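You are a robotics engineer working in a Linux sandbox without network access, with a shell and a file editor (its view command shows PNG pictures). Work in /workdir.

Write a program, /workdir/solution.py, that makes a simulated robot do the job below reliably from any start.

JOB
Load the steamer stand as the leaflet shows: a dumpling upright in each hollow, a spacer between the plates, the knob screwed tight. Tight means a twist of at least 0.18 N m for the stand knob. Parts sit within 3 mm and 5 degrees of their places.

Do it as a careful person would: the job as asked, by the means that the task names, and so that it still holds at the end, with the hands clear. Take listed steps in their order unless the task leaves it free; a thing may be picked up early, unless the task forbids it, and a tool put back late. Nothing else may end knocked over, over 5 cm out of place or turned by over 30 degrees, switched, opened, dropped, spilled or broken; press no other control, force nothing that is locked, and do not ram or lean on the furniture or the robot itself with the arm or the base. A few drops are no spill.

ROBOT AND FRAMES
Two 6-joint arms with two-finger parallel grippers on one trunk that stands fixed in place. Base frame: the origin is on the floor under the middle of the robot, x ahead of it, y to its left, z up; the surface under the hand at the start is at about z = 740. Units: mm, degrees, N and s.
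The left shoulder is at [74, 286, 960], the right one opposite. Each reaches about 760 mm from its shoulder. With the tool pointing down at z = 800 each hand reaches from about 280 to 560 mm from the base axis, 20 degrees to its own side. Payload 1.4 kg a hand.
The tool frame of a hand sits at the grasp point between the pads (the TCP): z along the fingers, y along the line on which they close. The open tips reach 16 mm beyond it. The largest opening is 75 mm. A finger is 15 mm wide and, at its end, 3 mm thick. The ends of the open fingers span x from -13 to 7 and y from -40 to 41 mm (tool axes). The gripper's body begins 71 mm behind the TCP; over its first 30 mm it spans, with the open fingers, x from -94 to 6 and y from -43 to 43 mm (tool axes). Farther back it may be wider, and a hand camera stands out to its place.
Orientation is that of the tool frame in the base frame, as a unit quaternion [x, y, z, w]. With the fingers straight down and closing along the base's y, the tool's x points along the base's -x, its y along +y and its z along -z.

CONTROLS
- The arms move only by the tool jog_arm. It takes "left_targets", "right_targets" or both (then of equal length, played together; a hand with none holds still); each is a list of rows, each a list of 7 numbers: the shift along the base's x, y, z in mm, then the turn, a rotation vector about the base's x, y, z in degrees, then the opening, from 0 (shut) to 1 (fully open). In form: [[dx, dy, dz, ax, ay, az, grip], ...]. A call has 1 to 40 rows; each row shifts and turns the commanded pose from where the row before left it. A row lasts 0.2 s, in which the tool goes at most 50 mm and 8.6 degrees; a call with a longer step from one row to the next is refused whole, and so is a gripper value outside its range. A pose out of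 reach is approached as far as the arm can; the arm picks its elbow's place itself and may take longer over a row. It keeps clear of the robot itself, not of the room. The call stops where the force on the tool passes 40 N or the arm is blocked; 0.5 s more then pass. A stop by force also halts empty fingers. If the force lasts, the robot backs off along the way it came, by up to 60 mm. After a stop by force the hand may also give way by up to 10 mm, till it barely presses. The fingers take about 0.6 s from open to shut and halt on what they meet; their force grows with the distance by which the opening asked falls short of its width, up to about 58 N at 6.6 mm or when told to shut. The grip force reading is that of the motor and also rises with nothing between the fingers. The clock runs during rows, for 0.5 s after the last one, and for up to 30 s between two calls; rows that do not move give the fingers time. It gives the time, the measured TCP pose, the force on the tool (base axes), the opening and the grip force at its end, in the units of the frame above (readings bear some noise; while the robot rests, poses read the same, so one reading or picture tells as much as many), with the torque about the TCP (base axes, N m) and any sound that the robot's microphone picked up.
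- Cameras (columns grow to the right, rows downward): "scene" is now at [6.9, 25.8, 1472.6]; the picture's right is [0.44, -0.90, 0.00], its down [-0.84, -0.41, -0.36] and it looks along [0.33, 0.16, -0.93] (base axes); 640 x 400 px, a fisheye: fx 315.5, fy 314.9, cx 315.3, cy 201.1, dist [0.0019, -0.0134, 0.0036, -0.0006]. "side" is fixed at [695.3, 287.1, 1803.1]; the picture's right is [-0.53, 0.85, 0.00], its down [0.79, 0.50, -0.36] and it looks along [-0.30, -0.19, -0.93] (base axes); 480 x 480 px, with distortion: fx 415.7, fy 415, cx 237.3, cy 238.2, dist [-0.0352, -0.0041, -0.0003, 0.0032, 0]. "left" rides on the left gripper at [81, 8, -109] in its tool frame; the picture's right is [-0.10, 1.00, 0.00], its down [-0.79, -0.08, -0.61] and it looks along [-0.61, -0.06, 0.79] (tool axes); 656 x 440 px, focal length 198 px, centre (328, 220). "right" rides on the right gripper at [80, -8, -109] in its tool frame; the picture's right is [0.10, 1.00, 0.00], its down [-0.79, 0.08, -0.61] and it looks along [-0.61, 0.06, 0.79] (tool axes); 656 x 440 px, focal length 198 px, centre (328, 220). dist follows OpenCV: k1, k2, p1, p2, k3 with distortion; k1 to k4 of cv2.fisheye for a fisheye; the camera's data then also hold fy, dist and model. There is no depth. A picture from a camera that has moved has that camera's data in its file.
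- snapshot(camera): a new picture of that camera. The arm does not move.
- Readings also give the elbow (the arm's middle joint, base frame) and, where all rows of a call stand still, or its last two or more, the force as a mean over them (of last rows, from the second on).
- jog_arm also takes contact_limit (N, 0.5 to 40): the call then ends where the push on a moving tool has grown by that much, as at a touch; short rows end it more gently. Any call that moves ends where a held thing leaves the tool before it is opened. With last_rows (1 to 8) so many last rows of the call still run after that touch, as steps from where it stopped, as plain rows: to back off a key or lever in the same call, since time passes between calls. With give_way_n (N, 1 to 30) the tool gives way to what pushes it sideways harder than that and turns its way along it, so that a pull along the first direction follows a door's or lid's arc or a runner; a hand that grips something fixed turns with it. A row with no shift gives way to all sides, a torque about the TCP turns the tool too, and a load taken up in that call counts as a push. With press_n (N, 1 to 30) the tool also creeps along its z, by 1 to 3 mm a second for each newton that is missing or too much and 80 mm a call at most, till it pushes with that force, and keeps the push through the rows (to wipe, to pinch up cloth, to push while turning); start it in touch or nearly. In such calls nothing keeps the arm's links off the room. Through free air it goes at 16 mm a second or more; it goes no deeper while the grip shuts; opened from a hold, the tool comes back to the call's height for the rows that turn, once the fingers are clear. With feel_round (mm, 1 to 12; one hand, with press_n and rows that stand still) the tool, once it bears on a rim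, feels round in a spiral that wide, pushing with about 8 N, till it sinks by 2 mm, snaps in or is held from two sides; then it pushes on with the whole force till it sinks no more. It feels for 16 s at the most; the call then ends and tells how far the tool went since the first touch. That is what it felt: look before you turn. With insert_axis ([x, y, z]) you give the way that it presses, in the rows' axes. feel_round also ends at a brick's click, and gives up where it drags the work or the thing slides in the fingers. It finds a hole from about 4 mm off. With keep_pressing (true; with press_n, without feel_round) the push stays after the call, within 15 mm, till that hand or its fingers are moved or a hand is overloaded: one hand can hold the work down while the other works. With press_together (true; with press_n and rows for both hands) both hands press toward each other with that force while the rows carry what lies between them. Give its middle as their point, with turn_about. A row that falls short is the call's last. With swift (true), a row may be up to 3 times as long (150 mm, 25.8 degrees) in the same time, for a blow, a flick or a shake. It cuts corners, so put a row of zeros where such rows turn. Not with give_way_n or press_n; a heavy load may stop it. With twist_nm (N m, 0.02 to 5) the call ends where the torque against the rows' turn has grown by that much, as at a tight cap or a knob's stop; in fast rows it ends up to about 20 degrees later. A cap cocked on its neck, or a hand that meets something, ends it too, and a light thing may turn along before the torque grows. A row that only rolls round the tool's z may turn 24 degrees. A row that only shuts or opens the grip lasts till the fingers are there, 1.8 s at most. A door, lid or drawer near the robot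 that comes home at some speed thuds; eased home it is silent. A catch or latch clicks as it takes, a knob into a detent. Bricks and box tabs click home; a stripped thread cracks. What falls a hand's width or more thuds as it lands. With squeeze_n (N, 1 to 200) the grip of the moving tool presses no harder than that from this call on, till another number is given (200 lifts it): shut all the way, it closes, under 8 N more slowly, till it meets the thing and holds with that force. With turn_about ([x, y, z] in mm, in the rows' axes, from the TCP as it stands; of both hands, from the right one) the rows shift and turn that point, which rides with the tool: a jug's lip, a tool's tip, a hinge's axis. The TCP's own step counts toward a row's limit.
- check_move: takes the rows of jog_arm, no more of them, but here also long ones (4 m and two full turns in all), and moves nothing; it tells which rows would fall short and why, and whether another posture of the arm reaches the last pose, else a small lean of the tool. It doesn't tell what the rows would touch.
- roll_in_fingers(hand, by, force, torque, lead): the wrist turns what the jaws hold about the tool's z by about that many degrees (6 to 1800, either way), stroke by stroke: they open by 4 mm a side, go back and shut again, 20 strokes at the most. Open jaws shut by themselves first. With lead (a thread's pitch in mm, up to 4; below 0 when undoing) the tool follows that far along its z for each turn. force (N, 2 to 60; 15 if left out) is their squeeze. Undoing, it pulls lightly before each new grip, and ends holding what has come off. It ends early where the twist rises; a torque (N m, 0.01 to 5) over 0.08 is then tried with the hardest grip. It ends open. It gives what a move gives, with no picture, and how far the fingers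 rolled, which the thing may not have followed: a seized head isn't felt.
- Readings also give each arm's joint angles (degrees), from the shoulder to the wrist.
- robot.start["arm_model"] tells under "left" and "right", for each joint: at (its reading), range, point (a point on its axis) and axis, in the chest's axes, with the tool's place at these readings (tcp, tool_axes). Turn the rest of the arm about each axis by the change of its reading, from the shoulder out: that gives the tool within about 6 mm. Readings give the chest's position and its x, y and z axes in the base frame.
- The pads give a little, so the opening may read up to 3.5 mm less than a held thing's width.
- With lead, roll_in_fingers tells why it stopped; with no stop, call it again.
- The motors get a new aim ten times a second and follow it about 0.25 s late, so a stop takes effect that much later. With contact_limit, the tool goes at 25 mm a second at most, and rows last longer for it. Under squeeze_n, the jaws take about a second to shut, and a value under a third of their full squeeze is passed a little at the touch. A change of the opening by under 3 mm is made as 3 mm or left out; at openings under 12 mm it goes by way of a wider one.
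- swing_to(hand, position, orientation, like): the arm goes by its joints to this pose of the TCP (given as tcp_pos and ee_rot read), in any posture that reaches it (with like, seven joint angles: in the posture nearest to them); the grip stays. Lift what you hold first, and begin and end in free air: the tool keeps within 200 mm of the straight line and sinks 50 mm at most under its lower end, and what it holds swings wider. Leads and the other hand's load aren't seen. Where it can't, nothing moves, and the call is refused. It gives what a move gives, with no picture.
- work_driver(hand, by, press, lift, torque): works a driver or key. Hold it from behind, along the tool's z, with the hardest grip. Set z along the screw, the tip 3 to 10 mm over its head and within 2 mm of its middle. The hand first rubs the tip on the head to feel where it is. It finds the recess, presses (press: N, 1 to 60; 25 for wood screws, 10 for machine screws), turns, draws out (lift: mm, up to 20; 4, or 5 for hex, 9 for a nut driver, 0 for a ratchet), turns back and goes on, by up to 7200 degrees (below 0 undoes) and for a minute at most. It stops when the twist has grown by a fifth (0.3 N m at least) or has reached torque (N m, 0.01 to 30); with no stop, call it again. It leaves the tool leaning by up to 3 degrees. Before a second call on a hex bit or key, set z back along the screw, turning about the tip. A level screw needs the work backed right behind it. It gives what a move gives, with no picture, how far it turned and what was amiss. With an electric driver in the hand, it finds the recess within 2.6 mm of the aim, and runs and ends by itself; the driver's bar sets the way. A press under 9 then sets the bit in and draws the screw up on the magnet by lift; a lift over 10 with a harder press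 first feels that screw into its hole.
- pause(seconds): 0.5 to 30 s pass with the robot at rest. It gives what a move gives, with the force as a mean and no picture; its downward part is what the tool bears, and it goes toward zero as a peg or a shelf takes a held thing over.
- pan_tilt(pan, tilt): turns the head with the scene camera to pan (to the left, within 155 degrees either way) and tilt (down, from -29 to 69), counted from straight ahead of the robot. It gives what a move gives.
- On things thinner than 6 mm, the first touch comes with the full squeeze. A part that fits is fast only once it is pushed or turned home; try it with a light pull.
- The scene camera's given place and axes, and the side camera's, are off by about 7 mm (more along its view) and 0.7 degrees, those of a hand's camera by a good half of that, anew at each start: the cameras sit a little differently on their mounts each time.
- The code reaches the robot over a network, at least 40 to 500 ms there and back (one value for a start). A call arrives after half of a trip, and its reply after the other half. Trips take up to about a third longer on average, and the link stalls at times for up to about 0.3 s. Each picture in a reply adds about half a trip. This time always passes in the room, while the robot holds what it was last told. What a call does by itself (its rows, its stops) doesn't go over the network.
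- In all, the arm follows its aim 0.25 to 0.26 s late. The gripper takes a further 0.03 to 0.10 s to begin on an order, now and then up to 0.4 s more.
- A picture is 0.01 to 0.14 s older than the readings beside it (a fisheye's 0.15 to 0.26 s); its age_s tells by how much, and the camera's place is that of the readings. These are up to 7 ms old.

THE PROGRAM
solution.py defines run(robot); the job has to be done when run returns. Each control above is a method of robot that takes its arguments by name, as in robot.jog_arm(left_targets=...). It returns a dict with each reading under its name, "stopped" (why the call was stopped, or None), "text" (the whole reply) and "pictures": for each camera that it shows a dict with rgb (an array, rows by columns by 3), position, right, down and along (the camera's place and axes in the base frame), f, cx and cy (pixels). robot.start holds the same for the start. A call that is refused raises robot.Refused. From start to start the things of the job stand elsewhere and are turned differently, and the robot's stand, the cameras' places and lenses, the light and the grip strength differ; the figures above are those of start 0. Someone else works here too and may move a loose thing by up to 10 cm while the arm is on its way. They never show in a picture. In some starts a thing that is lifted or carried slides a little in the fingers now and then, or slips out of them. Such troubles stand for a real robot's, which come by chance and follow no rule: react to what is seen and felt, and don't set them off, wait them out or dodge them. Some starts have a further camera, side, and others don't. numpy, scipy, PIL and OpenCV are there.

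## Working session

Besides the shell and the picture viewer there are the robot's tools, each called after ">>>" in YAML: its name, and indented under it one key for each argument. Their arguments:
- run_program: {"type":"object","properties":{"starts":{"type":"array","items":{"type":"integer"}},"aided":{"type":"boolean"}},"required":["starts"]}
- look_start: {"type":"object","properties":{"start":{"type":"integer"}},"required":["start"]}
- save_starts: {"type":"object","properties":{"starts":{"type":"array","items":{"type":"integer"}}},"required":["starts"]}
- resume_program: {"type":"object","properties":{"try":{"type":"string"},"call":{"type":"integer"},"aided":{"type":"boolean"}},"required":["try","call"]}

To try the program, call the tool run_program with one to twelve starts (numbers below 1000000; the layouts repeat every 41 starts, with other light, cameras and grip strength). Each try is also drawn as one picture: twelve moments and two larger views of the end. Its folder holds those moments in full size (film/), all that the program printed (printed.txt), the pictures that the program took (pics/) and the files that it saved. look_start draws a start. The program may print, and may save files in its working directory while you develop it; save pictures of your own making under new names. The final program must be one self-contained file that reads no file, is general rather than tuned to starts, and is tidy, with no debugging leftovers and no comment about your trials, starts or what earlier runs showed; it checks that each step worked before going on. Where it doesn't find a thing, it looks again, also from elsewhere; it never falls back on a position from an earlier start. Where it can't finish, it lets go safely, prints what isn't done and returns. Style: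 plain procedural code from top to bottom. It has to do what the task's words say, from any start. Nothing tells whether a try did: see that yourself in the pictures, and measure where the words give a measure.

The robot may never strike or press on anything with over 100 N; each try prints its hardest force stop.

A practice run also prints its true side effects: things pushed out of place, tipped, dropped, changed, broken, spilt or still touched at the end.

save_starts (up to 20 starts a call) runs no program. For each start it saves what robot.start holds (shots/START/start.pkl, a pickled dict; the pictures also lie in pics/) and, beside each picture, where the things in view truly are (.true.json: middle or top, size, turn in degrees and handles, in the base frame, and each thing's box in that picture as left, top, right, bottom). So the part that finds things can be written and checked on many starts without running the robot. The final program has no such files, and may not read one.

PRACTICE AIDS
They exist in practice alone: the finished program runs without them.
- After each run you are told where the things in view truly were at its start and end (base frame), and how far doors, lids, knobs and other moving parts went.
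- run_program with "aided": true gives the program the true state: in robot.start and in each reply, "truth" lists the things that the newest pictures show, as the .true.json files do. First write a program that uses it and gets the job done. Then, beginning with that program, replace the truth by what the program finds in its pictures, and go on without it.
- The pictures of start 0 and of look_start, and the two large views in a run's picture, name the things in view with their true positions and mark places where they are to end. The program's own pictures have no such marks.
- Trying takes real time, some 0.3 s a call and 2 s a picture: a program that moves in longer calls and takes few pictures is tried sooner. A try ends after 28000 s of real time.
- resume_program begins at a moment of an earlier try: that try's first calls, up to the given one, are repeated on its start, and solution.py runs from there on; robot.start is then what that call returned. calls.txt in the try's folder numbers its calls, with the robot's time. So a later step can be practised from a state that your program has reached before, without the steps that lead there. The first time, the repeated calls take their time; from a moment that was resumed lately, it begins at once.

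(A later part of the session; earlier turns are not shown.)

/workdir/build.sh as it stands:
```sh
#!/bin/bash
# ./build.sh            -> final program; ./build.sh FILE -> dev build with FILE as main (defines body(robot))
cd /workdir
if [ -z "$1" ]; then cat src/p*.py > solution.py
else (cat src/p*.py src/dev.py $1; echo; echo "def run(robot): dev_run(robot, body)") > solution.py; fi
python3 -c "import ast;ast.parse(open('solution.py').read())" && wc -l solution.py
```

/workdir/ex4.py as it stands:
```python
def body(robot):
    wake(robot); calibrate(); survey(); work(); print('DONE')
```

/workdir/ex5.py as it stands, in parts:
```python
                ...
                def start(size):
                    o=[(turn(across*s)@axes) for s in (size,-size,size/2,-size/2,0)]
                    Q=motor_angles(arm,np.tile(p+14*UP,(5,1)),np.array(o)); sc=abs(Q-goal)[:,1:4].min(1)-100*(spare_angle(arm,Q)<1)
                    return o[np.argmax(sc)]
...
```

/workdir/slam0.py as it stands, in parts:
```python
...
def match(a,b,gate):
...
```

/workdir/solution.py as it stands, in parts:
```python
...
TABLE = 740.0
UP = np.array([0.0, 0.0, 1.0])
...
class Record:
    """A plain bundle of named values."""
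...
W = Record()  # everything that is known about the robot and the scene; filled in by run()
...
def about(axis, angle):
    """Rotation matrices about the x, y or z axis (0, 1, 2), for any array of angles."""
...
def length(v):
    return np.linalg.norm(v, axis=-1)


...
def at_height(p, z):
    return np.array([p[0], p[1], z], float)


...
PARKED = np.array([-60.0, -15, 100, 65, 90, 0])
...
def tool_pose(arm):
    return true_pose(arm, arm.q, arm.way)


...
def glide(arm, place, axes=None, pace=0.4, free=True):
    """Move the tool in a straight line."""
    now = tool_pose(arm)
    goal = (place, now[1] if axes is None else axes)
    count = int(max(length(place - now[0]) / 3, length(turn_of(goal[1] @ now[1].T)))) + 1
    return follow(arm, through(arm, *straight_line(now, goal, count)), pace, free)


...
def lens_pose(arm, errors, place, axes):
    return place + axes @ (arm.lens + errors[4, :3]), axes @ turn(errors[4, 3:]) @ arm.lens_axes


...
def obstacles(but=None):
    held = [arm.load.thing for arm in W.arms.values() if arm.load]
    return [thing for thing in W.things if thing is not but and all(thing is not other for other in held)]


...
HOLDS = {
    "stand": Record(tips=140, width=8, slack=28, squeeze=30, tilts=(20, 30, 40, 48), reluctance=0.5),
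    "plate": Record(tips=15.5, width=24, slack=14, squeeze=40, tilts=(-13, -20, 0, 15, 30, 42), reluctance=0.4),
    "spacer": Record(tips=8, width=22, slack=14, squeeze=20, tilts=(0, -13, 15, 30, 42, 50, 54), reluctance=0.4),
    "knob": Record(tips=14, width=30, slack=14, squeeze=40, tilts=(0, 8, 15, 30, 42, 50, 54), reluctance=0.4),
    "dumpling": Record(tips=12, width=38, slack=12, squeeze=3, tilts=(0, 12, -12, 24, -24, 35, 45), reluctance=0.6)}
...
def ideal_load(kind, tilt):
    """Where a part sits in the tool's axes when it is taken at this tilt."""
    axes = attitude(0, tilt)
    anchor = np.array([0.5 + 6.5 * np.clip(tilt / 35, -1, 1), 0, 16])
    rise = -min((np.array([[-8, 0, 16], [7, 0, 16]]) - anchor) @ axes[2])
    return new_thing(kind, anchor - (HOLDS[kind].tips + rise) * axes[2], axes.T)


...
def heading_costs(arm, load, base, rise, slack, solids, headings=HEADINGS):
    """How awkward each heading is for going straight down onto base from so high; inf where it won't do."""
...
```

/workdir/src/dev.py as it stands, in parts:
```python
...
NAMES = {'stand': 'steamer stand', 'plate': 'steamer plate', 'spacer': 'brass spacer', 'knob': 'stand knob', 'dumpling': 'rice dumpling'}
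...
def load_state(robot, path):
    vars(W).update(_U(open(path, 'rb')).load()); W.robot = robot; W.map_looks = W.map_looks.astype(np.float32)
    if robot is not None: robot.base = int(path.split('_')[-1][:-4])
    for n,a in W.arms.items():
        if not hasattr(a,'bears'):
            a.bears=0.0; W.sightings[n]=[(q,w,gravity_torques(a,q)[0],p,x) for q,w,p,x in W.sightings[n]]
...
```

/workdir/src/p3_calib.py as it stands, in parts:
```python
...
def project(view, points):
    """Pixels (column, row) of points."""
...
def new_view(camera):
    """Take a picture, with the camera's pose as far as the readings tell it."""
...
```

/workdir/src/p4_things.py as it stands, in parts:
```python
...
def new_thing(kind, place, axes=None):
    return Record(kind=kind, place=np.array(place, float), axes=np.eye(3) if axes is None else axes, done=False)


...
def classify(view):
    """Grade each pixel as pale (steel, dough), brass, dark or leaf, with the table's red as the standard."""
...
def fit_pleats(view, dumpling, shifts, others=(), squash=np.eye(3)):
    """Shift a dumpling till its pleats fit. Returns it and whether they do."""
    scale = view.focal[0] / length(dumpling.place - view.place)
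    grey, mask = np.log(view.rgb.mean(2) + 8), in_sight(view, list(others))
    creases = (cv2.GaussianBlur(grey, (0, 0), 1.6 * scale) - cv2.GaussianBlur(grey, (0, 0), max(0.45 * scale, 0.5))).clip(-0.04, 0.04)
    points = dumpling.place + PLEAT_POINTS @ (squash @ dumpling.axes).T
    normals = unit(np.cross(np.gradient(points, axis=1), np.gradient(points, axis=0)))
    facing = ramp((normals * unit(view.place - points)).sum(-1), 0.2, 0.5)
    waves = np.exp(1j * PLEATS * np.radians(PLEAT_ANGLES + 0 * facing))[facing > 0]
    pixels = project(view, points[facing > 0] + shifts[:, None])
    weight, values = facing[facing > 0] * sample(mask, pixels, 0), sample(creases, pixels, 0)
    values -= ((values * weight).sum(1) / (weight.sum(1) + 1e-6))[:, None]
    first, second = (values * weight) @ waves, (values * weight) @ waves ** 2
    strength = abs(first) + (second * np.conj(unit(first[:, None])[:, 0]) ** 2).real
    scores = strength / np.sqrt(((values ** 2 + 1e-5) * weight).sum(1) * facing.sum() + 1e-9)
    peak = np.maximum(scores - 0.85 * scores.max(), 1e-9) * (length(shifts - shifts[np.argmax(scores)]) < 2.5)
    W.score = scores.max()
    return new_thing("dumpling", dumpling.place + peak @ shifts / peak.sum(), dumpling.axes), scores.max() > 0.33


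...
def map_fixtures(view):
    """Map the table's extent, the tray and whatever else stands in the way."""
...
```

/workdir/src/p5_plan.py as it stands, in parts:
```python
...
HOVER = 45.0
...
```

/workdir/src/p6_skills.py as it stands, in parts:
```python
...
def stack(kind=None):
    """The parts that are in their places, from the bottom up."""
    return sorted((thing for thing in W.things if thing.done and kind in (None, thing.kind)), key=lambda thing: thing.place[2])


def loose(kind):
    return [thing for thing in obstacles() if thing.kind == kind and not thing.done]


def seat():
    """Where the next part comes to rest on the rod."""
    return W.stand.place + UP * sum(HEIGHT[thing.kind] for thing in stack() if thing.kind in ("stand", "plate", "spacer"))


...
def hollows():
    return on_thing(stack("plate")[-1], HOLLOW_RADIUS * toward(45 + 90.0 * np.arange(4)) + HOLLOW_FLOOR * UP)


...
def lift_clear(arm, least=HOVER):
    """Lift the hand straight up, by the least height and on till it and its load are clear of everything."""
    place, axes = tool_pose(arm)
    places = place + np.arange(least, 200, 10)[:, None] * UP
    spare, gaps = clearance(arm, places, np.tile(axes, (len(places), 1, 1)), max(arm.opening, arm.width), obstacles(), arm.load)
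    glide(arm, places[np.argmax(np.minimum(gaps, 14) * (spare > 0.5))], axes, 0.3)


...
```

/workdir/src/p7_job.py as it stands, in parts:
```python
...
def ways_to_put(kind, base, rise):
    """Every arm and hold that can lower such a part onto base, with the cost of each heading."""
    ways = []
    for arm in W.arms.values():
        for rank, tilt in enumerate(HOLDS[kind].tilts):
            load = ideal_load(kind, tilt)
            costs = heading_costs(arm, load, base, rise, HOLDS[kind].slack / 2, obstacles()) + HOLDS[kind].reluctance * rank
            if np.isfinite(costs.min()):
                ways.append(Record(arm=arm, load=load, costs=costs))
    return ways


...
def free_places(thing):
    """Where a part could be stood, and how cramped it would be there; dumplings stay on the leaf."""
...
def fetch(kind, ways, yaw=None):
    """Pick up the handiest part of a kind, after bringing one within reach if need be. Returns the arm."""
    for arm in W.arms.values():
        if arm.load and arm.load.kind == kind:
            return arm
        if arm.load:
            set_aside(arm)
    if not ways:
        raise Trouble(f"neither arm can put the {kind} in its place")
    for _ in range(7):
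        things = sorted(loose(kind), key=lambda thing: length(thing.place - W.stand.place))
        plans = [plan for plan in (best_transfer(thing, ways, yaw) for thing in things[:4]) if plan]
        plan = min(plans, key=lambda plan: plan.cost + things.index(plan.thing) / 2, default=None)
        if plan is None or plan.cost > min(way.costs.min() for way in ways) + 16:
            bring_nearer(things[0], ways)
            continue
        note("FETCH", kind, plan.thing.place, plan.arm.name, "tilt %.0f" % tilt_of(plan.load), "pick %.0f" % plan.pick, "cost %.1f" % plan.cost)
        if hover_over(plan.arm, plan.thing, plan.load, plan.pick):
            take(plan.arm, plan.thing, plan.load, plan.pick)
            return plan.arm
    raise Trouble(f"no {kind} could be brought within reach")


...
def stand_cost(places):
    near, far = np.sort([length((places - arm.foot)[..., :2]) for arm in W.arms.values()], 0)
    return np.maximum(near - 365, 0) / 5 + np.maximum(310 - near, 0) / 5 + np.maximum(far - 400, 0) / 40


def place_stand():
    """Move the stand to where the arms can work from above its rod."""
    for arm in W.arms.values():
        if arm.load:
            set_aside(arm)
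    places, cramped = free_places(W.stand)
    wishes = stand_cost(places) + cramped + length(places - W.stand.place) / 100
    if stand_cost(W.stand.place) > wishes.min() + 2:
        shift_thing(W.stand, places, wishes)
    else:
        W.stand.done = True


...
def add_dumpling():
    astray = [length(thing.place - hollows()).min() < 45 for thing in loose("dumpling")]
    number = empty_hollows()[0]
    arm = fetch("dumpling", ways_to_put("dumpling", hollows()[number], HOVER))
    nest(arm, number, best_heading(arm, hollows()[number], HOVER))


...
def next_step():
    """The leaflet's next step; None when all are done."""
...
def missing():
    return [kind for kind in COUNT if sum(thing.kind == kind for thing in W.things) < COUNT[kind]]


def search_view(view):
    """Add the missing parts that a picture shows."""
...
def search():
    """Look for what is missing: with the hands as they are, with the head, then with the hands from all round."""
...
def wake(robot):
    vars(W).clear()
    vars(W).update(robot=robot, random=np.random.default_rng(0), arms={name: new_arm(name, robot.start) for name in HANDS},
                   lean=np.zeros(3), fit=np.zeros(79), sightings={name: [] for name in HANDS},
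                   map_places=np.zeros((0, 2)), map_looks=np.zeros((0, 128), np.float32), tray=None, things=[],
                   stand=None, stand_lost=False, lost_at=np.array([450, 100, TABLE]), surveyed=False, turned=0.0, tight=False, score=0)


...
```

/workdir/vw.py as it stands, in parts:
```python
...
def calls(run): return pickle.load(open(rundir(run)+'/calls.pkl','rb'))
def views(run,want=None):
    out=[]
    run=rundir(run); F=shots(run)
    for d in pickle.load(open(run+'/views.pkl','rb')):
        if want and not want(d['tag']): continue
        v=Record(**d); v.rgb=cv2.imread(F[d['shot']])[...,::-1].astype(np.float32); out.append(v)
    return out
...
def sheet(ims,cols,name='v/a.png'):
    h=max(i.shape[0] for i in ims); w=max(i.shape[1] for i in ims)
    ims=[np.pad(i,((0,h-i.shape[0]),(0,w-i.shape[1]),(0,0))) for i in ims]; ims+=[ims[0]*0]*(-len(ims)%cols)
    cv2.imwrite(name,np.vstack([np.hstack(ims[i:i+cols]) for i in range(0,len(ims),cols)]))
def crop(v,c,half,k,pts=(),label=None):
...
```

```bash
cd /workdir; python3 - <<'E'
def sub(f,a,b,n=1):
    s=open(f).read(); assert s.count(a)>=1,(f,a); open(f,'w').write(s.replace(a,b) if n==0 else s.replace(a,b,n))
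f='src/p6_skills.py'
sub(f,"np.argmax(np.minimum(gaps, 14) * (spare > 0.5))","np.argmax(np.where(spare > 0.5, np.minimum(gaps, 14), -99))")
sub(f,'''def seat():''','''def astray():
    """Loose parts that lie on the top plate."""
    return [thing for thing in obstacles() if not thing.done and thing.place[2] > TABLE + 20]


def seat():''')
f='src/p7_job.py'
sub(f,'''    ways = []
    for arm in W.arms.values():
        for rank, tilt in enumerate(HOLDS[kind].tilts):
            load = ideal_load(kind, tilt)
            costs = heading_costs(arm, load, base, rise, HOLDS[kind].slack / 2, obstacles())''','''    ways, solids = [], [thing for thing in obstacles() if thing not in astray()]
    for arm in W.arms.values():
        for rank, tilt in enumerate(HOLDS[kind].tilts):
            load = ideal_load(kind, tilt)
            costs = heading_costs(arm, load, base, rise, HOLDS[kind].slack / 2, solids)''')
sub(f,'''        things = sorted(loose(kind), key''','''        things = sorted([thing for thing in loose(kind) if thing in astray()] or loose(kind), key''')
sub(f,'''    astray = [length(thing.place - hollows()).min() < 45 for thing in loose("dumpling")]
''','')
sub(f,'''    if stand_cost(W.stand.place) > wishes.min() + 2:
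''','''    if stand_cost(W.stand.place) > wishes.min() + 2 + W.stand_moves:
        W.stand_moves += 1
''')
sub(f,"stand=None, stand_lost=False,","stand=None, stand_moves=0, stand_lost=False,")
sub(f,", score=0)",")")
sub('src/p4_things.py',"    W.score = scores.max()\n","    W.score = scores.max()  # dev\n")
s=open('src/dev.py').read()
s+='''_wake = wake
def wake(robot): _wake(robot); W.score = 0
'''
open('src/dev.py','w').write(s)
E
cat > off.py <<'E'
"""offline planner test: python3 off.py STATE.pkl ... | layout numbers (perfect motion, no vision)"""
import sys,glob,time,traceback,json,pickle
src=''.join(open(f).read() for f in sorted(glob.glob('/workdir/src/p*.py')))+open('/workdir/src/dev.py').read()
exec(compile(src,'solution.py','exec'))
QUIET='-q' in sys.argv
print=_print
def note(*a):
    if a[0] in ('SHIFT',) or (a[0] in ('FETCH','KNOB') and not QUIET): print('  ',len(stack()),*a)
def checkpoint(): pass
def vs_truth(t): return ''
ROWS=[0]
def send(arm,aims,**o):
    ROWS[0]+=len(aims)+2.5
    arm.aim=np.array(aims[-1]); arm.q=arm.aim.copy(); arm.force=np.zeros(3); arm.torque=np.array([0,0,max(.05,(W.turned-2000)*.014)])
def trailing(arm,q,way): return 1e-6*np.asarray(way,float)+0*q
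def learn_trailing(*a): pass
def come_down(arm,place,axes,*a): glide(arm,place+14*UP,axes); glide(arm,place,axes,.15); return np.zeros(3)
def jaws(arm,opening,squeeze=None):
    arm.opening=opening; arm.width=opening or HOLDS[KIND[0]].width; ROWS[0]+=7; return arm.width
KIND=[None]
_take=take
def take(arm,thing,*a): KIND[0]=thing.kind; return _take(arm,thing,*a)
def look(arm):
    v=Record(camera=arm.name,rgb=np.zeros((440,656,3),'f4'),lens={},focal=np.array([198.,198]),centre=np.array([327.5,219.5]),tool=tool_pose(arm),width=arm.width,doubt=0)
    v.place,v.axes=lens_pose(arm,arm.errors,*v.tool); arm.view=v; return v
def spot(*a): pass
def spot_stand(*a): return True
def check_load(*a): pass
def fit_pleats(v,d,*a,**k): return d,True
def fit_outline_(v,d,*a,**k): return d,1,1
class Fake:
    n=base=time=0; truth=[]
    def __init__(s,start): s.start=start
def layout(n):
    """things and fixtures from a saved start; parts hidden by the arms come from start 0, shifted"""
    def load(n):
        st=pickle.load(open(f'/workdir/shots/{n}/start.pkl','rb'))
        T={}
        for f in glob.glob(f'/workdir/shots/{n}/pics/*.true.json'):
            j=json.load(open(f))
            for t in (j if isinstance(j,list) else j['things']): T[t['name'],tuple(t['centre'])]=t
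        return st,list(T.values())
    st,T=load(n); _,T0=load(0)
    load_state(None,'/workdir/runs/013_start0/state_00_43.pkl')
    old=dict(vars(W)); wake(Fake(st)); 
    tray=lambda T:next(t for t in T if 'tray' in t['name'])
    d=(np.array(tray(T)['centre'])-tray(T0)['centre'])*[1,1,0]
    for k in ('tray','walls','room_on_table','room_on_leaf'): setattr(W,k,old[k])
    sh=lambda a,fill:cv2.warpAffine(a.astype('f4'),np.float32([[1,0,d[0]/4],[0,1,d[1]/4]]),a.shape,borderMode=cv2.BORDER_REPLICATE)
    W.tray=W.tray+np.float32(d[:2]); W.walls=[(sh(a,0),b,c) if k<2 else (a,b,c) for k,(a,b,c) in enumerate(W.walls)]
    W.room_on_table=sh(W.room_on_table,0); W.room_on_leaf=sh(W.room_on_leaf,0)
    for t in old['things']:
        c=[x for x in T if x['name']==NAMES[t.kind] and length((np.array(x['centre'])-t.place-d)[:2])<(30 if t.kind=='dumpling' else 45)]
        p=min((np.array(x['centre']) for x in c),key=lambda p:length((p-t.place-d)[:2]),default=t.place+d)
        W.things.append(new_thing(t.kind,at_height(p,t.place[2]),about(2,c[0]['yaw']) if c and t.kind=='plate' else None))
    W.stand=W.things[0]; W.surveyed=True
    for a in W.arms.values(): a.q=PARKED.copy(); a.aim=PARKED.copy(); look(a)
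    return d[:2]
if __name__=='__main__':
  fit_outline=fit_outline_
  for f in [a for a in sys.argv[1:] if a[0]!='-']:
    d=layout(int(f)) if f.isdigit() else load_state(Fake(None),f)
    t=time.time(); ROWS[0]=0
    print(f,d,'stand',W.stand.place[:2].round())
    try:
        while next_step(): next_step()()
    except Trouble as e: print('   TROUBLE',len(stack()),e)
    print('   cpu %.0f, motion %.0f s'%(time.time()-t,ROWS[0]/5))
E
ls runs/013_start0/*.pkl; export OMP_NUM_THREADS=1 OPENBLAS_NUM_THREADS=1; timeout 550 python3 off.py 0
```

```text
runs/013_start0/calls.pkl
runs/013_start0/state_00_43.pkl
runs/013_start0/state_01_67.pkl
runs/013_start0/views.pklTraceback (most recent call last):
  File "/workdir/off.py", line 62, in <module>
    d=layout(int(f)) if f.isdigit() else load_state(Fake(None),f)
      ~~~~~~^^^^^^^^
  File "/workdir/off.py", line 47, in layout
    d=(np.array(tray(T)['centre'])-tray(T0)['centre'])*[1,1,0]
                ~~~~^^^
  File "/workdir/off.py", line 46, in <lambda>
    tray=lambda T:next(t for t in T if 'tray' in t['name'])
                  ~~~~^^^^^^^^^^^^^^^^^^^^^^^^^^^^^^^^^^^^^
StopIteration
```

```bash
cd /workdir; python3 - <<'E'
import json,glob,numpy as np
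for n in range(25):
    T={}
    for f in glob.glob(f'/workdir/shots/{n}/pics/*.true.json'):
        j=json.load(open(f))
        for t in (j if isinstance(j,list) else j['things']): T[t['name'],tuple(t['centre'])]=t
    from collections import Counter
    print(n,[ (k[0][-6:],[int(x) for x in k[1][:2]]) for k in T if 'dumpl' not in k[0]], min(k[1][:2] for k in T if 'dumpl' in k[0]))
E
```

```text
0 [(' stand', [475, 20]), (' plate', [346, 215]), ('spacer', [636, -52]), (' plate', [382, 470]), ('spacer', [605, -131]), (' plate', [518, 315])] (315.0, -153.0)
1 [(' stand', [531, 56]), (' plate', [395, 244]), ('spacer', [714, 39]), (' plate', [396, 465]), ('spacer', [685, -156]), (' plate', [578, 367])] (365.0, -96.0)
2 [(' stand', [545, 21]), (' plate', [424, 198]), ('spacer', [683, -62]), (' plate', [410, 416]), ('spacer', [711, -106]), (' plate', [568, 315])] (330.0, -381.0)
3 [(' stand', [573, 194]), (' plate', [396, 395]), ('spacer', [663, 62]), (' plate', [412, 651]), ('spacer', [587, 32]), (' plate', [580, 448])] (366.0, -189.0)
4 [(' stand', [373, 244]), (' plate', [246, 415]), ('spacer', [539, 184]), (' plate', [246, 615]), ('spacer', [475, 103]), (' plate', [418, 515])] (199.0, -139.0)
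5 [(' stand', [493, 194]), (' plate', [348, 396]), ('spacer', [629, 80]), (' plate', [355, 610]), ('spacer', [556, 50]), (' plate', [518, 515])] (305.0, -156.0)
6 [(' stand', [483, 22]), (' plate', [364, 232]), ('spacer', [611, -66]), (' plate', [346, 465]), ('spacer', [588, -145]), (' plate', [518, 365])] (296.0, -338.0)
7 [(' stand', [486, 96]), (' plate', [383, 283]), ('spacer', [608, 63]), (' plate', [393, 538]), ('spacer', [618, -61]), (' plate', [518, 415])] (294.0, -278.0)
8 [(' stand', [468, 92]), (' plate', [271, 275]), ('spacer', [584, -35]), (' plate', [331, 512]), ('spacer', [615, -98]), (' plate', [463, 346])] (274.0, -70.0)
9 [(' stand', [515, 225]), (' plate', [396, 415]), ('spacer', [620, 78]), (' plate', [439, 647]), ('spacer', [688, 41]), (' plate', [568, 515])] (365.0, -129.0)
10 [(' stand', [456, 175]), (' plate', [296, 365]), ('spacer', [465, 1]), (' plate', [365, 614]), ('spacer', [612, -39]), (' plate', [468, 465])] (227.0, -187.0)
11 [(' stand', [538, 66]), (' plate', [335, 180]), ('spacer', [518, -176]), (' plate', [421, 477]), ('spacer', [582, -135]), (' plate', [518, 315])] (298.0, -351.0)
12 [(' stand', [487, 166]), (' plate', [346, 365]), ('spacer', [634, 38]), (' plate', [399, 606]), ('spacer', [563, -22]), (' plate', [558, 405])] (305.0, -229.0)
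13 [(' stand', [578, 107]), (' plate', [384, 249]), ('spacer', [610, -41]), (' plate', [401, 468]), ('spacer', [595, -144]), (' plate', [568, 365])] (329.0, -93.0)
14 [(' stand', [606, 183]), (' plate', [446, 365]), ('spacer', [575, 42]), (' plate', [446, 565]), ('spacer', [697, 22]), (' plate', [620, 462])] (393.0, -236.0)
15 [(' stand', [522, 154]), (' plate', [414, 344]), ('spacer', [667, 9]), (' plate', [429, 603]), ('spacer', [561, 11]), (' plate', [598, 493])] (335.0, 6.0)
16 [(' stand', [528, 138]), (' plate', [396, 315]), ('spacer', [659, -41]), (' plate', [438, 572]), ('spacer', [572, -119]), (' plate', [587, 385])] (342.0, -45.0)
17 [(' stand', [475, 164]), (' plate', [291, 359]), ('spacer', [507, 36]), (' plate', [304, 577]), ('spacer', [614, -37]), (' plate', [497, 412])] (243.0, -213.0)
18 [(' stand', [497, 171]), (' plate', [399, 363]), ('spacer', [616, 102]), (' plate', [418, 591]), ('spacer', [646, 48]), (' plate', [568, 465])] (351.0, -193.0)
19 [(' stand', [502, 147]), (' plate', [396, 315]), ('spacer', [619, 28]), (' plate', [396, 515]), ('spacer', [565, -110]), (' plate', [609, 412])] (344.0, -194.0)
20 [(' stand', [420, 32]), (' plate', [337, 239]), ('spacer', [525, 0]), (' plate', [407, 525]), ('spacer', [581, -48]), (' plate', [518, 365])] (301.0, -332.0)
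21 [(' stand', [431, 165]), (' plate', [341, 364]), ('spacer', [673, 114]), (' plate', [358, 597]), ('spacer', [524, 41]), (' plate', [563, 505])] (292.0, -182.0)
22 [(' stand', [434, 151]), (' plate', [360, 350]), ('spacer', [633, 116]), (' plate', [350, 610]), ('spacer', [539, 7]), (' plate', [518, 465])] (309.0, 3.0)
23 [(' stand', [422, 125]), (' plate', [338, 298]), ('spacer', [642, -8]), (' plate', [402, 578]), ('spacer', [550, -61]), (' plate', [518, 415])] (299.0, -239.0)
24 [(' stand', [591, 83]), (' plate', [446, 265]), ('spacer', [729, 14]), (' plate', [477, 488]), ('spacer', [700, -127]), (' plate', [651, 380])] (395.0, -287.0)
```

```bash
cd /workdir; python3 - <<'E'
s=open('off.py').read()
a=s.index("    st,T=load(n); _,T0"); b=s.index("if __name__")
s=s[:a]+'''    st,T=load(n); fake=Fake(st); fake.snapshot=lambda camera:st; wake(fake)
    view=new_view('scene'); classify(view); map_fixtures(view)
    K={v:k for k,v in NAMES.items()}
    for t in sorted(T,key=lambda t:'stand' not in t['name']):
        k=K[t['name']]; W.things.append(new_thing(k,at_height(t['centre'],TABLE+4*(k=='dumpling')),about(2,t['yaw']) if k=='plate' else None))
    W.stand=W.things[0]; W.surveyed=True; search_view(view)
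    for k in missing():
        while k in missing():
            P,c=free_places(new_thing(k,[0,0,0])); ref=np.mean([t.place for t in W.things if t.kind==('spacer' if k=='knob' else k)],0)
            W.things.append(new_thing(k,P[np.argmin(length(P-ref))])); print('   made up',k)
    for a in W.arms.values(): a.q=PARKED.copy(); a.aim=PARKED.copy(); look(a)
    return loose('knob')[0].place[:2].round()
'''+s[b:]
s=s.replace("  fit_outline=fit_outline_\n","  real_fit=fit_outline\n").replace("    d=layout(int(f))","    fit_outline=real_fit; d=layout(int(f))").replace("    t=time.time(); ROWS","    fit_outline=fit_outline_; t=time.time(); ROWS")
open('off.py','w').write(s)
E
export OMP_NUM_THREADS=1 OPENBLAS_NUM_THREADS=1; timeout 550 python3 off.py 0
```

```text
0 [ 648. -301.] stand [475.  20.]
   TROUBLE 0 neither arm can move the stand
   cpu 0, motion 0 s
```

```bash
cd /workdir; cat > t1.py <<'E'
from off import *
import off
off.layout(0)
for t in W.things: print(t.kind,t.place.round())
P,c=free_places(W.stand); w=stand_cost(P)+c; print(len(P),P[np.argsort(w)[:5]],np.sort(w)[:5])
for arm in W.arms.values():
    for tilt in HOLDS['stand'].tilts:
        load=ideal_load('stand',tilt); print(arm.name,tilt,heading_costs(arm,load,W.stand.place,HOVER,28,obstacles(W.stand)).min())
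im=np.dstack([np.uint8(W.walls[1][0]<0)*255,np.uint8(W.room_on_table>0)*128,np.uint8(W.walls[0][0]<0)*255]); cv2.imwrite('v/a.png',im)
E
python3 t1.py | tail -14
```

```text
dumpling [309.  42. 740.]
273 [[ 366. -544.  740.]
 [ 382. -544.  740.]
 [ 366. -560.  740.]
 [ 398. -528.  740.]
 [ 382. -560.  740.]] [19.3  21.63 22.5  23.3  23.96]
left 20 inf
left 30 inf
left 40 inf
left 48 inf
right 20 inf
right 30 inf
right 40 inf
right 48 inf
```

```bash
cd /workdir; ./build.sh ex4.py
```

```text
1951 solution.py
```

>>> run_program:
  starts: [1,4,24]
  aided: true

```text
start 1: the program ran to its end; ended at 1443 s after 678 calls; force stops 0; side effects: none; picture: runs/023_start1/film.png
truly, at the start (base frame, mm): steamer stand middle [531.0, 56.0, 824.0], turned -94.0 degrees; steamer plate middle [395.0, 244.0, 754.0], turned -78.0 degrees; rice dumpling middle [365.0, -96.0, 764.0], turned -89.0 degrees; rice dumpling middle [367.0, -164.0, 764.0], turned -52.0 degrees; rice dumpling middle [368.0, -232.0, 764.0], turned -15.0 degrees; rice dumpling middle [370.0, -300.0, 764.0], turned 22.0 degrees; brass spacer middle [714.0, 39.0, 752.0], turned 58.0 degrees; steamer plate middle [396.0, 465.0, 754.0], turned -70.0 degrees; rice dumpling middle [433.0, -94.0, 764.0], turned -52.0 degrees; rice dumpling middle [435.0, -162.0, 764.0], turned -15.0 degrees; rice dumpling middle [436.0, -230.0, 764.0], turned 22.0 degrees; rice dumpling middle [438.0, -298.0, 764.0], turned 59.0 degrees; brass spacer middle [685.0, -156.0, 752.0], turned -118.0 degrees; steamer plate middle [578.0, 367.0, 754.0], turned -44.0 degrees; rice dumpling middle [501.0, -92.0, 764.0], turned -15.0 degrees; rice dumpling middle [503.0, -160.0, 764.0], turned 22.0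 degrees
truly, at the end (base frame, mm): steamer stand middle [373.0, -468.0, 824.0], turned -171.0 degrees; steamer plate middle [373.0, -468.0, 776.0], turned -34.0 degrees; rice dumpling middle [423.0, -460.0, 889.0], turned -178.0 degrees; rice dumpling middle [383.0, -519.0, 837.0], turned -110.0 degrees; rice dumpling middle [324.0, -478.0, 785.0], turned -142.0 degrees; rice dumpling middle [323.0, -477.0, 837.0], turned -135.0 degrees; brass spacer middle [372.0, -468.0, 854.0], turned -30.0 degrees; steamer plate middle [372.0, -468.0, 880.0], turned 145.0 degrees; rice dumpling middle [381.0, -519.0, 889.0], turned -150.0 degrees; rice dumpling middle [423.0, -460.0, 837.0], turned -63.0 degrees; rice dumpling middle [385.0, -518.0, 785.0], turned -25.0 degrees; rice dumpling middle [365.0, -418.0, 785.0], turned 33.0 degrees; brass spacer middle [372.0, -468.0, 802.0], turned -175.0 degrees; steamer plate middle [373.0, -468.0, 828.0], turned -124.0 degrees; rice dumpling middle [365.0, -420.0, 889.0], turned -82.0 degrees; rice dumpling middle [365.0, -417.0, 837.0], turned 45.0 degrees
[94 220s] PRINT Trying again: no way for the right arm to [ 267. -652.  964.].
[95 239s] PRINT Trying again: no way for the right arm to [ 267. -652.  964.].
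[357 776s] PRINT Trying again: the left arm cannot reach [706.  42. 764.].
[678 1443s] PRINT DONE
real 790 cpu 182

start 4: the program ran to its end; ended at 361 s after 165 calls; force stops 0; side effects: none; picture: runs/023_start4/film.png
truly, at the start (base frame, mm): steamer stand middle [373.0, 244.0, 824.0], turned -176.0 degrees; steamer plate middle [246.0, 415.0, 754.0], turned -90.0 degrees; rice dumpling middle [220.0, 64.0, 764.0], turned -96.0 degrees; rice dumpling middle [213.0, -4.0, 764.0], turned -59.0 degrees; rice dumpling middle [206.0, -71.0, 764.0], turned -22.0 degrees; rice dumpling middle [199.0, -139.0, 764.0], turned 15.0 degrees; brass spacer middle [539.0, 184.0, 752.0], turned -103.0 degrees; steamer plate middle [246.0, 615.0, 754.0], turned -70.0 degrees; rice dumpling middle [287.0, 57.0, 764.0], turned -59.0 degrees; rice dumpling middle [280.0, -11.0, 764.0], turned -22.0 degrees; rice dumpling middle [274.0, -78.0, 764.0], turned 15.0 degrees; rice dumpling middle [267.0, -146.0, 764.0], turned 52.0 degrees; brass spacer middle [475.0, 103.0, 752.0], turned 140.0 degrees; steamer plate middle [418.0, 515.0, 754.0], turned -50.0 degrees; rice dumpling middle [355.0, 50.0, 764.0], turned -22.0 degrees; rice dumpling middle [348.0, -17.0, 764.0], turned 15.0 degrees
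truly, at the end (base frame, mm): steamer stand middle [373.0, 244.0, 824.0], turned -176.0 degrees; steamer plate middle [373.0, 244.0, 776.0], turned -11.0 degrees; rice dumpling middle [220.0, 64.0, 764.0], turned -96.0 degrees; rice dumpling middle [213.0, -4.0, 764.0], turned -59.0 degrees; rice dumpling middle [206.0, -71.0, 764.0], turned -22.0 degrees; rice dumpling middle [199.0, -139.0, 764.0], turned 15.0 degrees; brass spacer middle [539.0, 184.0, 752.0], turned -103.0 degrees; steamer plate middle [246.0, 615.0, 754.0], turned -70.0 degrees; rice dumpling middle [346.0, 287.0, 785.0], turned 81.0 degrees; rice dumpling middle [331.0, 215.0, 785.0], turned -54.0 degrees; rice dumpling middle [274.0, -78.0, 764.0], turned 15.0 degrees; rice dumpling middle [267.0, -146.0, 764.0], turned 52.0 degrees; brass spacer middle [475.0, 103.0, 752.0], turned 140.0 degrees; steamer plate middle [418.0, 515.0, 754.0], turned -50.0 degrees; rice dumpling middle [347.0, 53.0, 764.0], turned -21.0 degrees; rice dumpling middle [445.0, 38.0, 754.0], turned -158.0 degrees
[100 251s] PRINT    [100] stopped in row 8 (left hand): the held thing left the tool; the commanded pose is now the measured one
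[100 251s] PRINT Trying again: the left arm stopped short: stopped in row 8 (left hand): the held thing left the tool; the commanded pose is now the measured one.
[130 313s] PRINT Trying again: the dumpling is not where it was.
[135 320s] PRINT Trying again: the dumpling is not where it was.
[140 326s] PRINT Trying again: the dumpling is not where it was.
[145 333s] PRINT Trying again: the dumpling is not where it was.
[150 340s] PRINT Trying again: the dumpling is not where it was.
[155 347s] PRINT Trying again: the dumpling is not where it was.
[160 354s] PRINT Trying again: the dumpling is not where it was.
    arm = fetch("dumpling", ways_to_put("dumpling", hollows()[number], HOVER))
  File "solution.py", line 1676, in fetch
    if hover_over(plan.arm, plan.thing, plan.load, plan.pick):
       ~~~~~~~~~~^^^^^^^^^^^^^^^^^^^^^^^^^^^^^^^^^^^^^^^^^^^^
  File "solution.py", line 1336, in hover_over
    spot(look(arm), thing)
    ~~~~^^^^^^^^^^^^^^^^^^
  File "solution.py", line 1269, in spot
    raise Trouble(f"the {thing.kind} is not where it was")
<run_path>.Trouble: the dumpling is not where it was

real 178 cpu 58

start 24: the program ran to its end; ended at 450 s after 208 calls; force stops 0; side effects: steam dumpling broken; picture: runs/023_start24/film.png
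truly, at the start (base frame, mm): steamer stand middle [591.0, 83.0, 824.0], turned -111.0 degrees; steamer plate middle [446.0, 265.0, 754.0], turned -90.0 degrees; rice dumpling middle [417.0, -84.0, 764.0], turned -96.0 degrees; rice dumpling middle [410.0, -151.0, 764.0], turned -59.0 degrees; rice dumpling middle [402.0, -219.0, 764.0], turned -22.0 degrees; rice dumpling middle [395.0, -287.0, 764.0], turned 15.0 degrees; brass spacer middle [729.0, 14.0, 752.0], turned 85.0 degrees; steamer plate middle [477.0, 488.0, 754.0], turned -85.0 degrees; rice dumpling middle [485.0, -91.0, 764.0], turned -59.0 degrees; rice dumpling middle [477.0, -159.0, 764.0], turned -22.0 degrees; rice dumpling middle [470.0, -227.0, 764.0], turned 15.0 degrees; rice dumpling middle [463.0, -294.0, 764.0], turned 52.0 degrees; brass spacer middle [700.0, -127.0, 752.0], turned -88.0 degrees; steamer plate middle [651.0, 380.0, 754.0], turned -41.0 degrees; rice dumpling middle [552.0, -99.0, 764.0], turned -22.0 degrees; rice dumpling middle [545.0, -166.0, 764.0], turned 15.0 degrees
truly, at the end (base frame, mm): steamer stand middle [435.0, 83.0, 824.0], turned -121.0 degrees; steamer plate middle [436.0, 83.0, 776.0], turned -31.0 degrees; rice dumpling middle [425.0, 132.0, 785.0], turned 36.0 degrees; rice dumpling middle [386.0, 72.0, 785.0], turned 72.0 degrees; rice dumpling middle [402.0, -219.0, 764.0], turned -22.0 degrees; rice dumpling middle [395.0, -287.0, 764.0], turned 15.0 degrees; brass spacer middle [729.0, 14.0, 752.0], turned 85.0 degrees; steamer plate middle [477.0, 488.0, 754.0], turned -85.0 degrees; rice dumpling middle [486.0, -95.0, 764.0], turned -64.0 degrees; rice dumpling middle [477.0, -159.0, 764.0], turned -22.0 degrees; rice dumpling middle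 [470.0, -226.0, 764.0], turned 15.0 degrees; rice dumpling middle [463.0, -294.0, 764.0], turned 52.0 degrees; brass spacer middle [700.0, -127.0, 752.0], turned -88.0 degrees; steamer plate middle [651.0, 380.0, 754.0], turned -41.0 degrees; rice dumpling middle [552.0, -99.0, 764.0], turned -22.0 degrees; rice dumpling middle [545.0, -166.0, 764.0], turned 15.0 degrees
[135 294s] PRINT    [135] stopped in row 8 (right hand): the held thing left the tool; the commanded pose is now the measured one
[135 294s] PRINT Trying again: the right arm stopped short: stopped in row 8 (right hand): the held thing left the tool; the commanded pose is now the measured one.
[153 324s] PRINT Trying again: the dumpling has left the fingers.
[163 346s] PRINT Trying again: the dumpling is not where it was.
[172 367s] PRINT Trying again: the dumpling is not where it was.
[181 388s] PRINT Trying again: the dumpling is not where it was.
[190 408s] PRINT Trying again: the dumpling is not where it was.
[199 429s] PRINT Trying again: the dumpling is not where it was.
    arm = fetch("dumpling", ways_to_put("dumpling", hollows()[number], HOVER))
  File "solution.py", line 1676, in fetch
    if hover_over(plan.arm, plan.thing, plan.load, plan.pick):
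       ~~~~~~~~~~^^^^^^^^^^^^^^^^^^^^^^^^^^^^^^^^^^^^^^^^^^^^
  File "solution.py", line 1336, in hover_over
    spot(look(arm), thing)
    ~~~~^^^^^^^^^^^^^^^^^^
  File "solution.py", line 1269, in spot
    raise Trouble(f"the {thing.kind} is not where it was")
<run_path>.Trouble: the dumpling is not where it was

real 203 cpu 58
```

```bash
cd /workdir; grep -n -A28 "^\[8[89] \|^\[9[0-9] " runs/023_start4/log.txt | cut -c1-190 | sed -n '1,52p' | cut -d: -f2- | cut -d- -f2-
```

```text
0.01 -0.02 -0.71] 0.0 21 doubt 0.28 T [ 0.  -0.3  0.7] tilt 0
0.17 -0.39  0.  ] 0.47 T [1.8 1.1 0. ] tilt 0
[88 223s] == stack 3
16.38 744.  ] left tilt -0 pick -20 cost 9.0
16.15 744.  ] [-1.31  0.23  0.  ] 1.00 1.00 0.46 doubt 0.25 T [ 0.8 -0.9  0. ] tilt 0
0.15 -1.63] [-2.6  1.3  0.1]
0.76  0.64  1.22] 30.9
[97 243s] pleats 0.55
1.3 -0. ] tilt 0
[99 246s] pleats 0.51
1.3  0.1] tilt 1
 the held thing left the tool; the commanded pose is now the measured one
 the left arm stopped short: stopped in row 8 (left hand): the held thing left the tool; the commanded pose is now the measured one.
[100 251s] == stack 3
[107 263s] found dumpling [445.13  44.45 740.  ] scene T [-0.1 -6.5 -6. ] tilt 128
[107 263s] FETCH dumpling [280.69  -9.5  744.  ] left tilt -0 pick -60 cost 8.7
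[110 274s] spot dumpling [280.31  -9.27 744.  ] [-0.37  0.23  0.  ] 1.00 1.00 0.49 doubt 0.54 T [-0.3 -1.7  0. ] tilt 0
[112 278s] down [-0.67 -0.43 -1.83] [-0.5  1.6  0.4]
[116 282s] grip [ 0.52 -0.49  2.02] 30.9
[116 282s] pleats 0.54
[116 282s] in hand dumpling True [-0.06 -0.04  0.24] [0. 0. 0.] 30.9 T [ 0.3 -2.  -0. ] tilt 1
[118 285s] pleats 0.53
[118 285s] in hand dumpling True [-0.24 -0.14  0.3 ] [0. 0. 0.] 30.9 T [-0.3 -1.6 -0.5] tilt 1
[120 290s] pleats 0.52
[120 290s] in hand dumpling True [-0.09  0.    0.6 ] [0. 0. 0.] 30.9 T [ 0.8 -1.4 -0.1] tilt 1
[120 290s] stack [-0.01 -0.57 -0.69] 0.0 18 doubt 0.35 T [0.  0.3 0.7] tilt 0
[122 294s] down [-1.48 -0.06 -1.14] [0.2 0.2 1. ]
[124 297s] down [ 0.38  0.18 -0.75] [0.1 0.9 0.1]
[127 301s] stack [-0.1   0.24 -0.64] -0.0 20 doubt 0.29 T [1.1 0.  0.6] tilt 0
[127 301s] NESTED [-0.89 -0.36  0.  ] 0.46 T [ 0.7 -1.2  0. ] tilt 0
[127 301s] == stack 4
[127 301s] FETCH dumpling [445.13  44.45 740.  ] left tilt -0 pick 40 cost 8.7
[130 313s] spot dumpling [442.23  44.43 740.  ] [-2.9  -0.02  0.  ] 1.00 0.95 0.14 doubt 0.35 T [ 2.8 -6.4 -6. ] tilt 128
 the dumpling is not where it was.
[130 313s] == stack 4
[132 315s] found dumpling [444.44  44.64 740.  ] left T [ 0.6 -6.6 -6. ] tilt 128
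[132 315s] FETCH dumpling [444.44  44.64 740.  ] left tilt -0 pick 40 cost 8.7
[135 320s] spot dumpling [439.83  49.86 740.  ] [-4.61  5.22  0.  ] 1.00 0.95 0.14 doubt 0.21 T [  5.2 -11.9  -6. ] tilt 128
 the dumpling is not where it was.
```

```bash
cd /workdir; cat > lg.py <<'E'
"""lg.py RUN A B : log lines between two calls"""
import sys,glob,re
for l in open(glob.glob(f'/workdir/runs/{sys.argv[1]}*')[0]+'/log.txt'):
    m=re.match(r'\[(\d+) ',l)
    if m and int(sys.argv[2])<=int(m[1])<=int(sys.argv[3]) and (len(sys.argv)<5 or re.search(sys.argv[4],l)): print(re.sub(r'\s+',' ',l).replace('[ ','[')[:170])
E
python3 lg.py 023_start24 124 165
```

```text
[124 273s] stack [-0.06 -0. 0.06] 0.0 18 doubt 0.25 T [1.2 3.9 -0.1] tilt 0 
[124 273s] NESTED [-1.5 0.93 0. ] 0.49 T [-0.3 5.2 0. ] tilt 0 
[124 273s] == stack 4 
[124 273s] FETCH dumpling [484.67 -94.87 744. ] right tilt 45 pick 40 cost 11.8 
[127 284s] spot dumpling [482.88 -96.39 744. ] [-1.79 -1.52 0. ] 1.00 0.67 0.44 doubt 1.07 T [2.1 5.4 0. ] tilt 0 
[129 288s] down [-0.85 0.53 -1.25] [-1.4 -0.7 1.5] 
[134 291s] grip [0.64 0.7 0.58] 30.8 
[134 291s] pleats 0.43 
[134 291s] in hand dumpling True [0.56 -0.67 -1.27] [0. 0. 0.] 30.8 T [1.7 4.9 -0. ] tilt 0 
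[135 294s] PRINT [135] stopped in row 8 (right hand): the held thing left the tool; the commanded pose is now the measured one 
[135 294s] PRINT Trying again: the right arm stopped short: stopped in row 8 (right hand): the held thing left the tool; the commanded pose is now the measured one. 
[135 294s] == stack 4 
[142 305s] found dumpling [486.41 -98.37 744. ] scene T [-0.4 3.4 0. ] tilt 0 
[142 305s] FETCH dumpling [486.41 -98.37 744. ] right tilt 45 pick 70 cost 12.2 
[145 314s] spot dumpling [484.62 -101.98 744. ] [-1.79 -3.61 0. ] 0.89 0.72 0.46 doubt 1.07 T [1.4 7. 0. ] tilt 0 
[147 318s] down [0.24 -0.44 -0.74] [-1.3 1. 0.5] 
[153 324s] grip [3.8 -1.11 -0.52] 23.9 
[153 324s] PRINT Trying again: the dumpling has left the fingers. 
[153 324s] == stack 4 
[160 336s] found dumpling [486.99 -99.15 744. ] scene T [-1. 4.1 0. ] tilt 0 
[160 336s] FETCH dumpling [486.99 -99.15 744. ] right tilt 45 pick 70 cost 12.2 
[163 346s] spot dumpling [483.62 -104.34 744. ] [-3.37 -5.19 0. ] 0.88 0.45 0.22 doubt 1.21 T [2.4 9.3 0. ] tilt 0 
[163 346s] PRINT Trying again: the dumpling is not where it was. 
[163 346s] == stack 4 
```

```bash
cd /workdir; python3 - <<'E'
from vw import *
C=calls('023_start24')
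for n in list(range(125,137))+list(range(143,156)):
    k,kw,r=C[n]; t=kw.get('right_targets')
    print(n,k,{a:b for a,b in kw.items() if 'targets' not in a},len(t) if t else '',t[-1][6] if t else '',r.get('right_width'),r.get('right_finger_force'),r.get('right_contact_force'),r['time'])
print([(n,k) for n,(k,kw,r) in enumerate(C) if k=='swing_to'])
V=views('023_start24'); V=[v for v in V if 127<=v.call<=163 and v.camera!='scene']
V4=[v for v in views('023_start4') if 90<=v.call<=135 and v.camera!='scene' and v.call not in(110,116,118,120,127)]
sheet([crop(v,project(v,v.tool[0]+v.tool[1]@[0,0,25]),90,2) for v in V+V4[:10-len(V)]],5)
E
```

```text
125 jog_arm {} 2 0.6666666666666666 49.9 0.1 [-1.0, 0.5, -0.4] 275.4
126 jog_arm {} 36 0.6666666666666666 49.9 0.1 [-1.1, 0.5, 1.2] 283.5Traceback (most recent call last):
  File "<stdin>", line 5, in <module>
KeyError: 'time'
```

View /workdir/v/a.png

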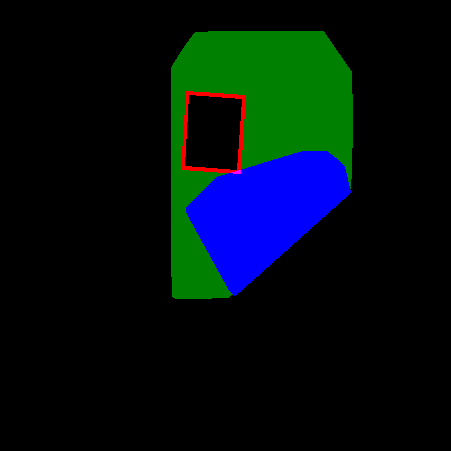

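```bash
cd /workdir; python3 - <<'E'
from vw import *
C=calls('023_start24')
for n in list(range(129,138))+list(range(147,155)):
    k,kw,r=C[n]; t=kw.get('right_targets')
    if k!='snapshot': print(n,k,{a:b for a,b in kw.items() if 'targets' not in a},len(t) if t else '',round(t[-1][6],2) if t else '',r.get('right_width'),r.get('right_finger_force'),r.get('right_contact_force'),r.get('time'))
print([(n,k) for n,(k,kw,r) in enumerate(C) if k=='swing_to'])
V=views('023_start24'); V=[v for v in V if 127<=v.call<=163 and v.camera!='scene']
V4=[v for v in views('023_start4') if 90<=v.call<=135 and v.camera!='scene' and v.call not in(110,116,118,120,127)]
sheet([crop(v,project(v,v.tool[0]+v.tool[1]@[0,0,25]),90,2) for v in V+V4[:10-len(V)]],5)
E
```

```text
129 jog_arm {} 6 0.67 49.9 0.1 [-1.4, -0.7, 1.5] 287.6
130 jog_arm {} 2 0.0 37.0 0.1 [0.2, -1.0, 0.3] 288.5
131 jog_arm {} 1 0.0 32.4 12.7 [0.0, 0.1, 0.5] 289.3
132 jog_arm {} 1 0.0 30.8 4.3 [-0.1, 0.3, -0.3] 290.1
133 jog_arm {} 1 0.0 30.8 4.4 [0.5, 0.9, -0.2] 290.9
135 jog_arm {} 8 0.0 10.3 0.0 [-1.0, 0.6, -1.2] 293.9
136 jog_arm {} 2 0.3 22.8 0.1 [0.8, -0.5, 0.2] 294.9
137 jog_arm {} 3 0.3 22.8 0.1 [-0.7, 0.9, 0.0] 296.1
147 jog_arm {} 6 0.67 49.7 0.1 [-1.3, 1.0, 0.5] 318.2
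148 jog_arm {} 2 0.0 36.8 0.4 [-0.1, -0.5, 1.0] 319.2
149 jog_arm {} 1 0.0 30.1 7.6 [0.0, 0.3, -0.7] 320.6
150 jog_arm {} 1 0.0 24.4 13.1 [-1.1, 0.6, 2.3] 321.9
151 jog_arm {} 1 0.0 23.9 6.9 [-0.8, 0.2, 0.7] 323.2
152 jog_arm {} 1 0.0 23.9 6.6 [-0.6, -0.4, -1.0] 324.1
154 jog_arm {} 2 0.48 36.1 0.0 [0.8, 0.4, -0.6] 325.2
[(139, 'swing_to')]
```

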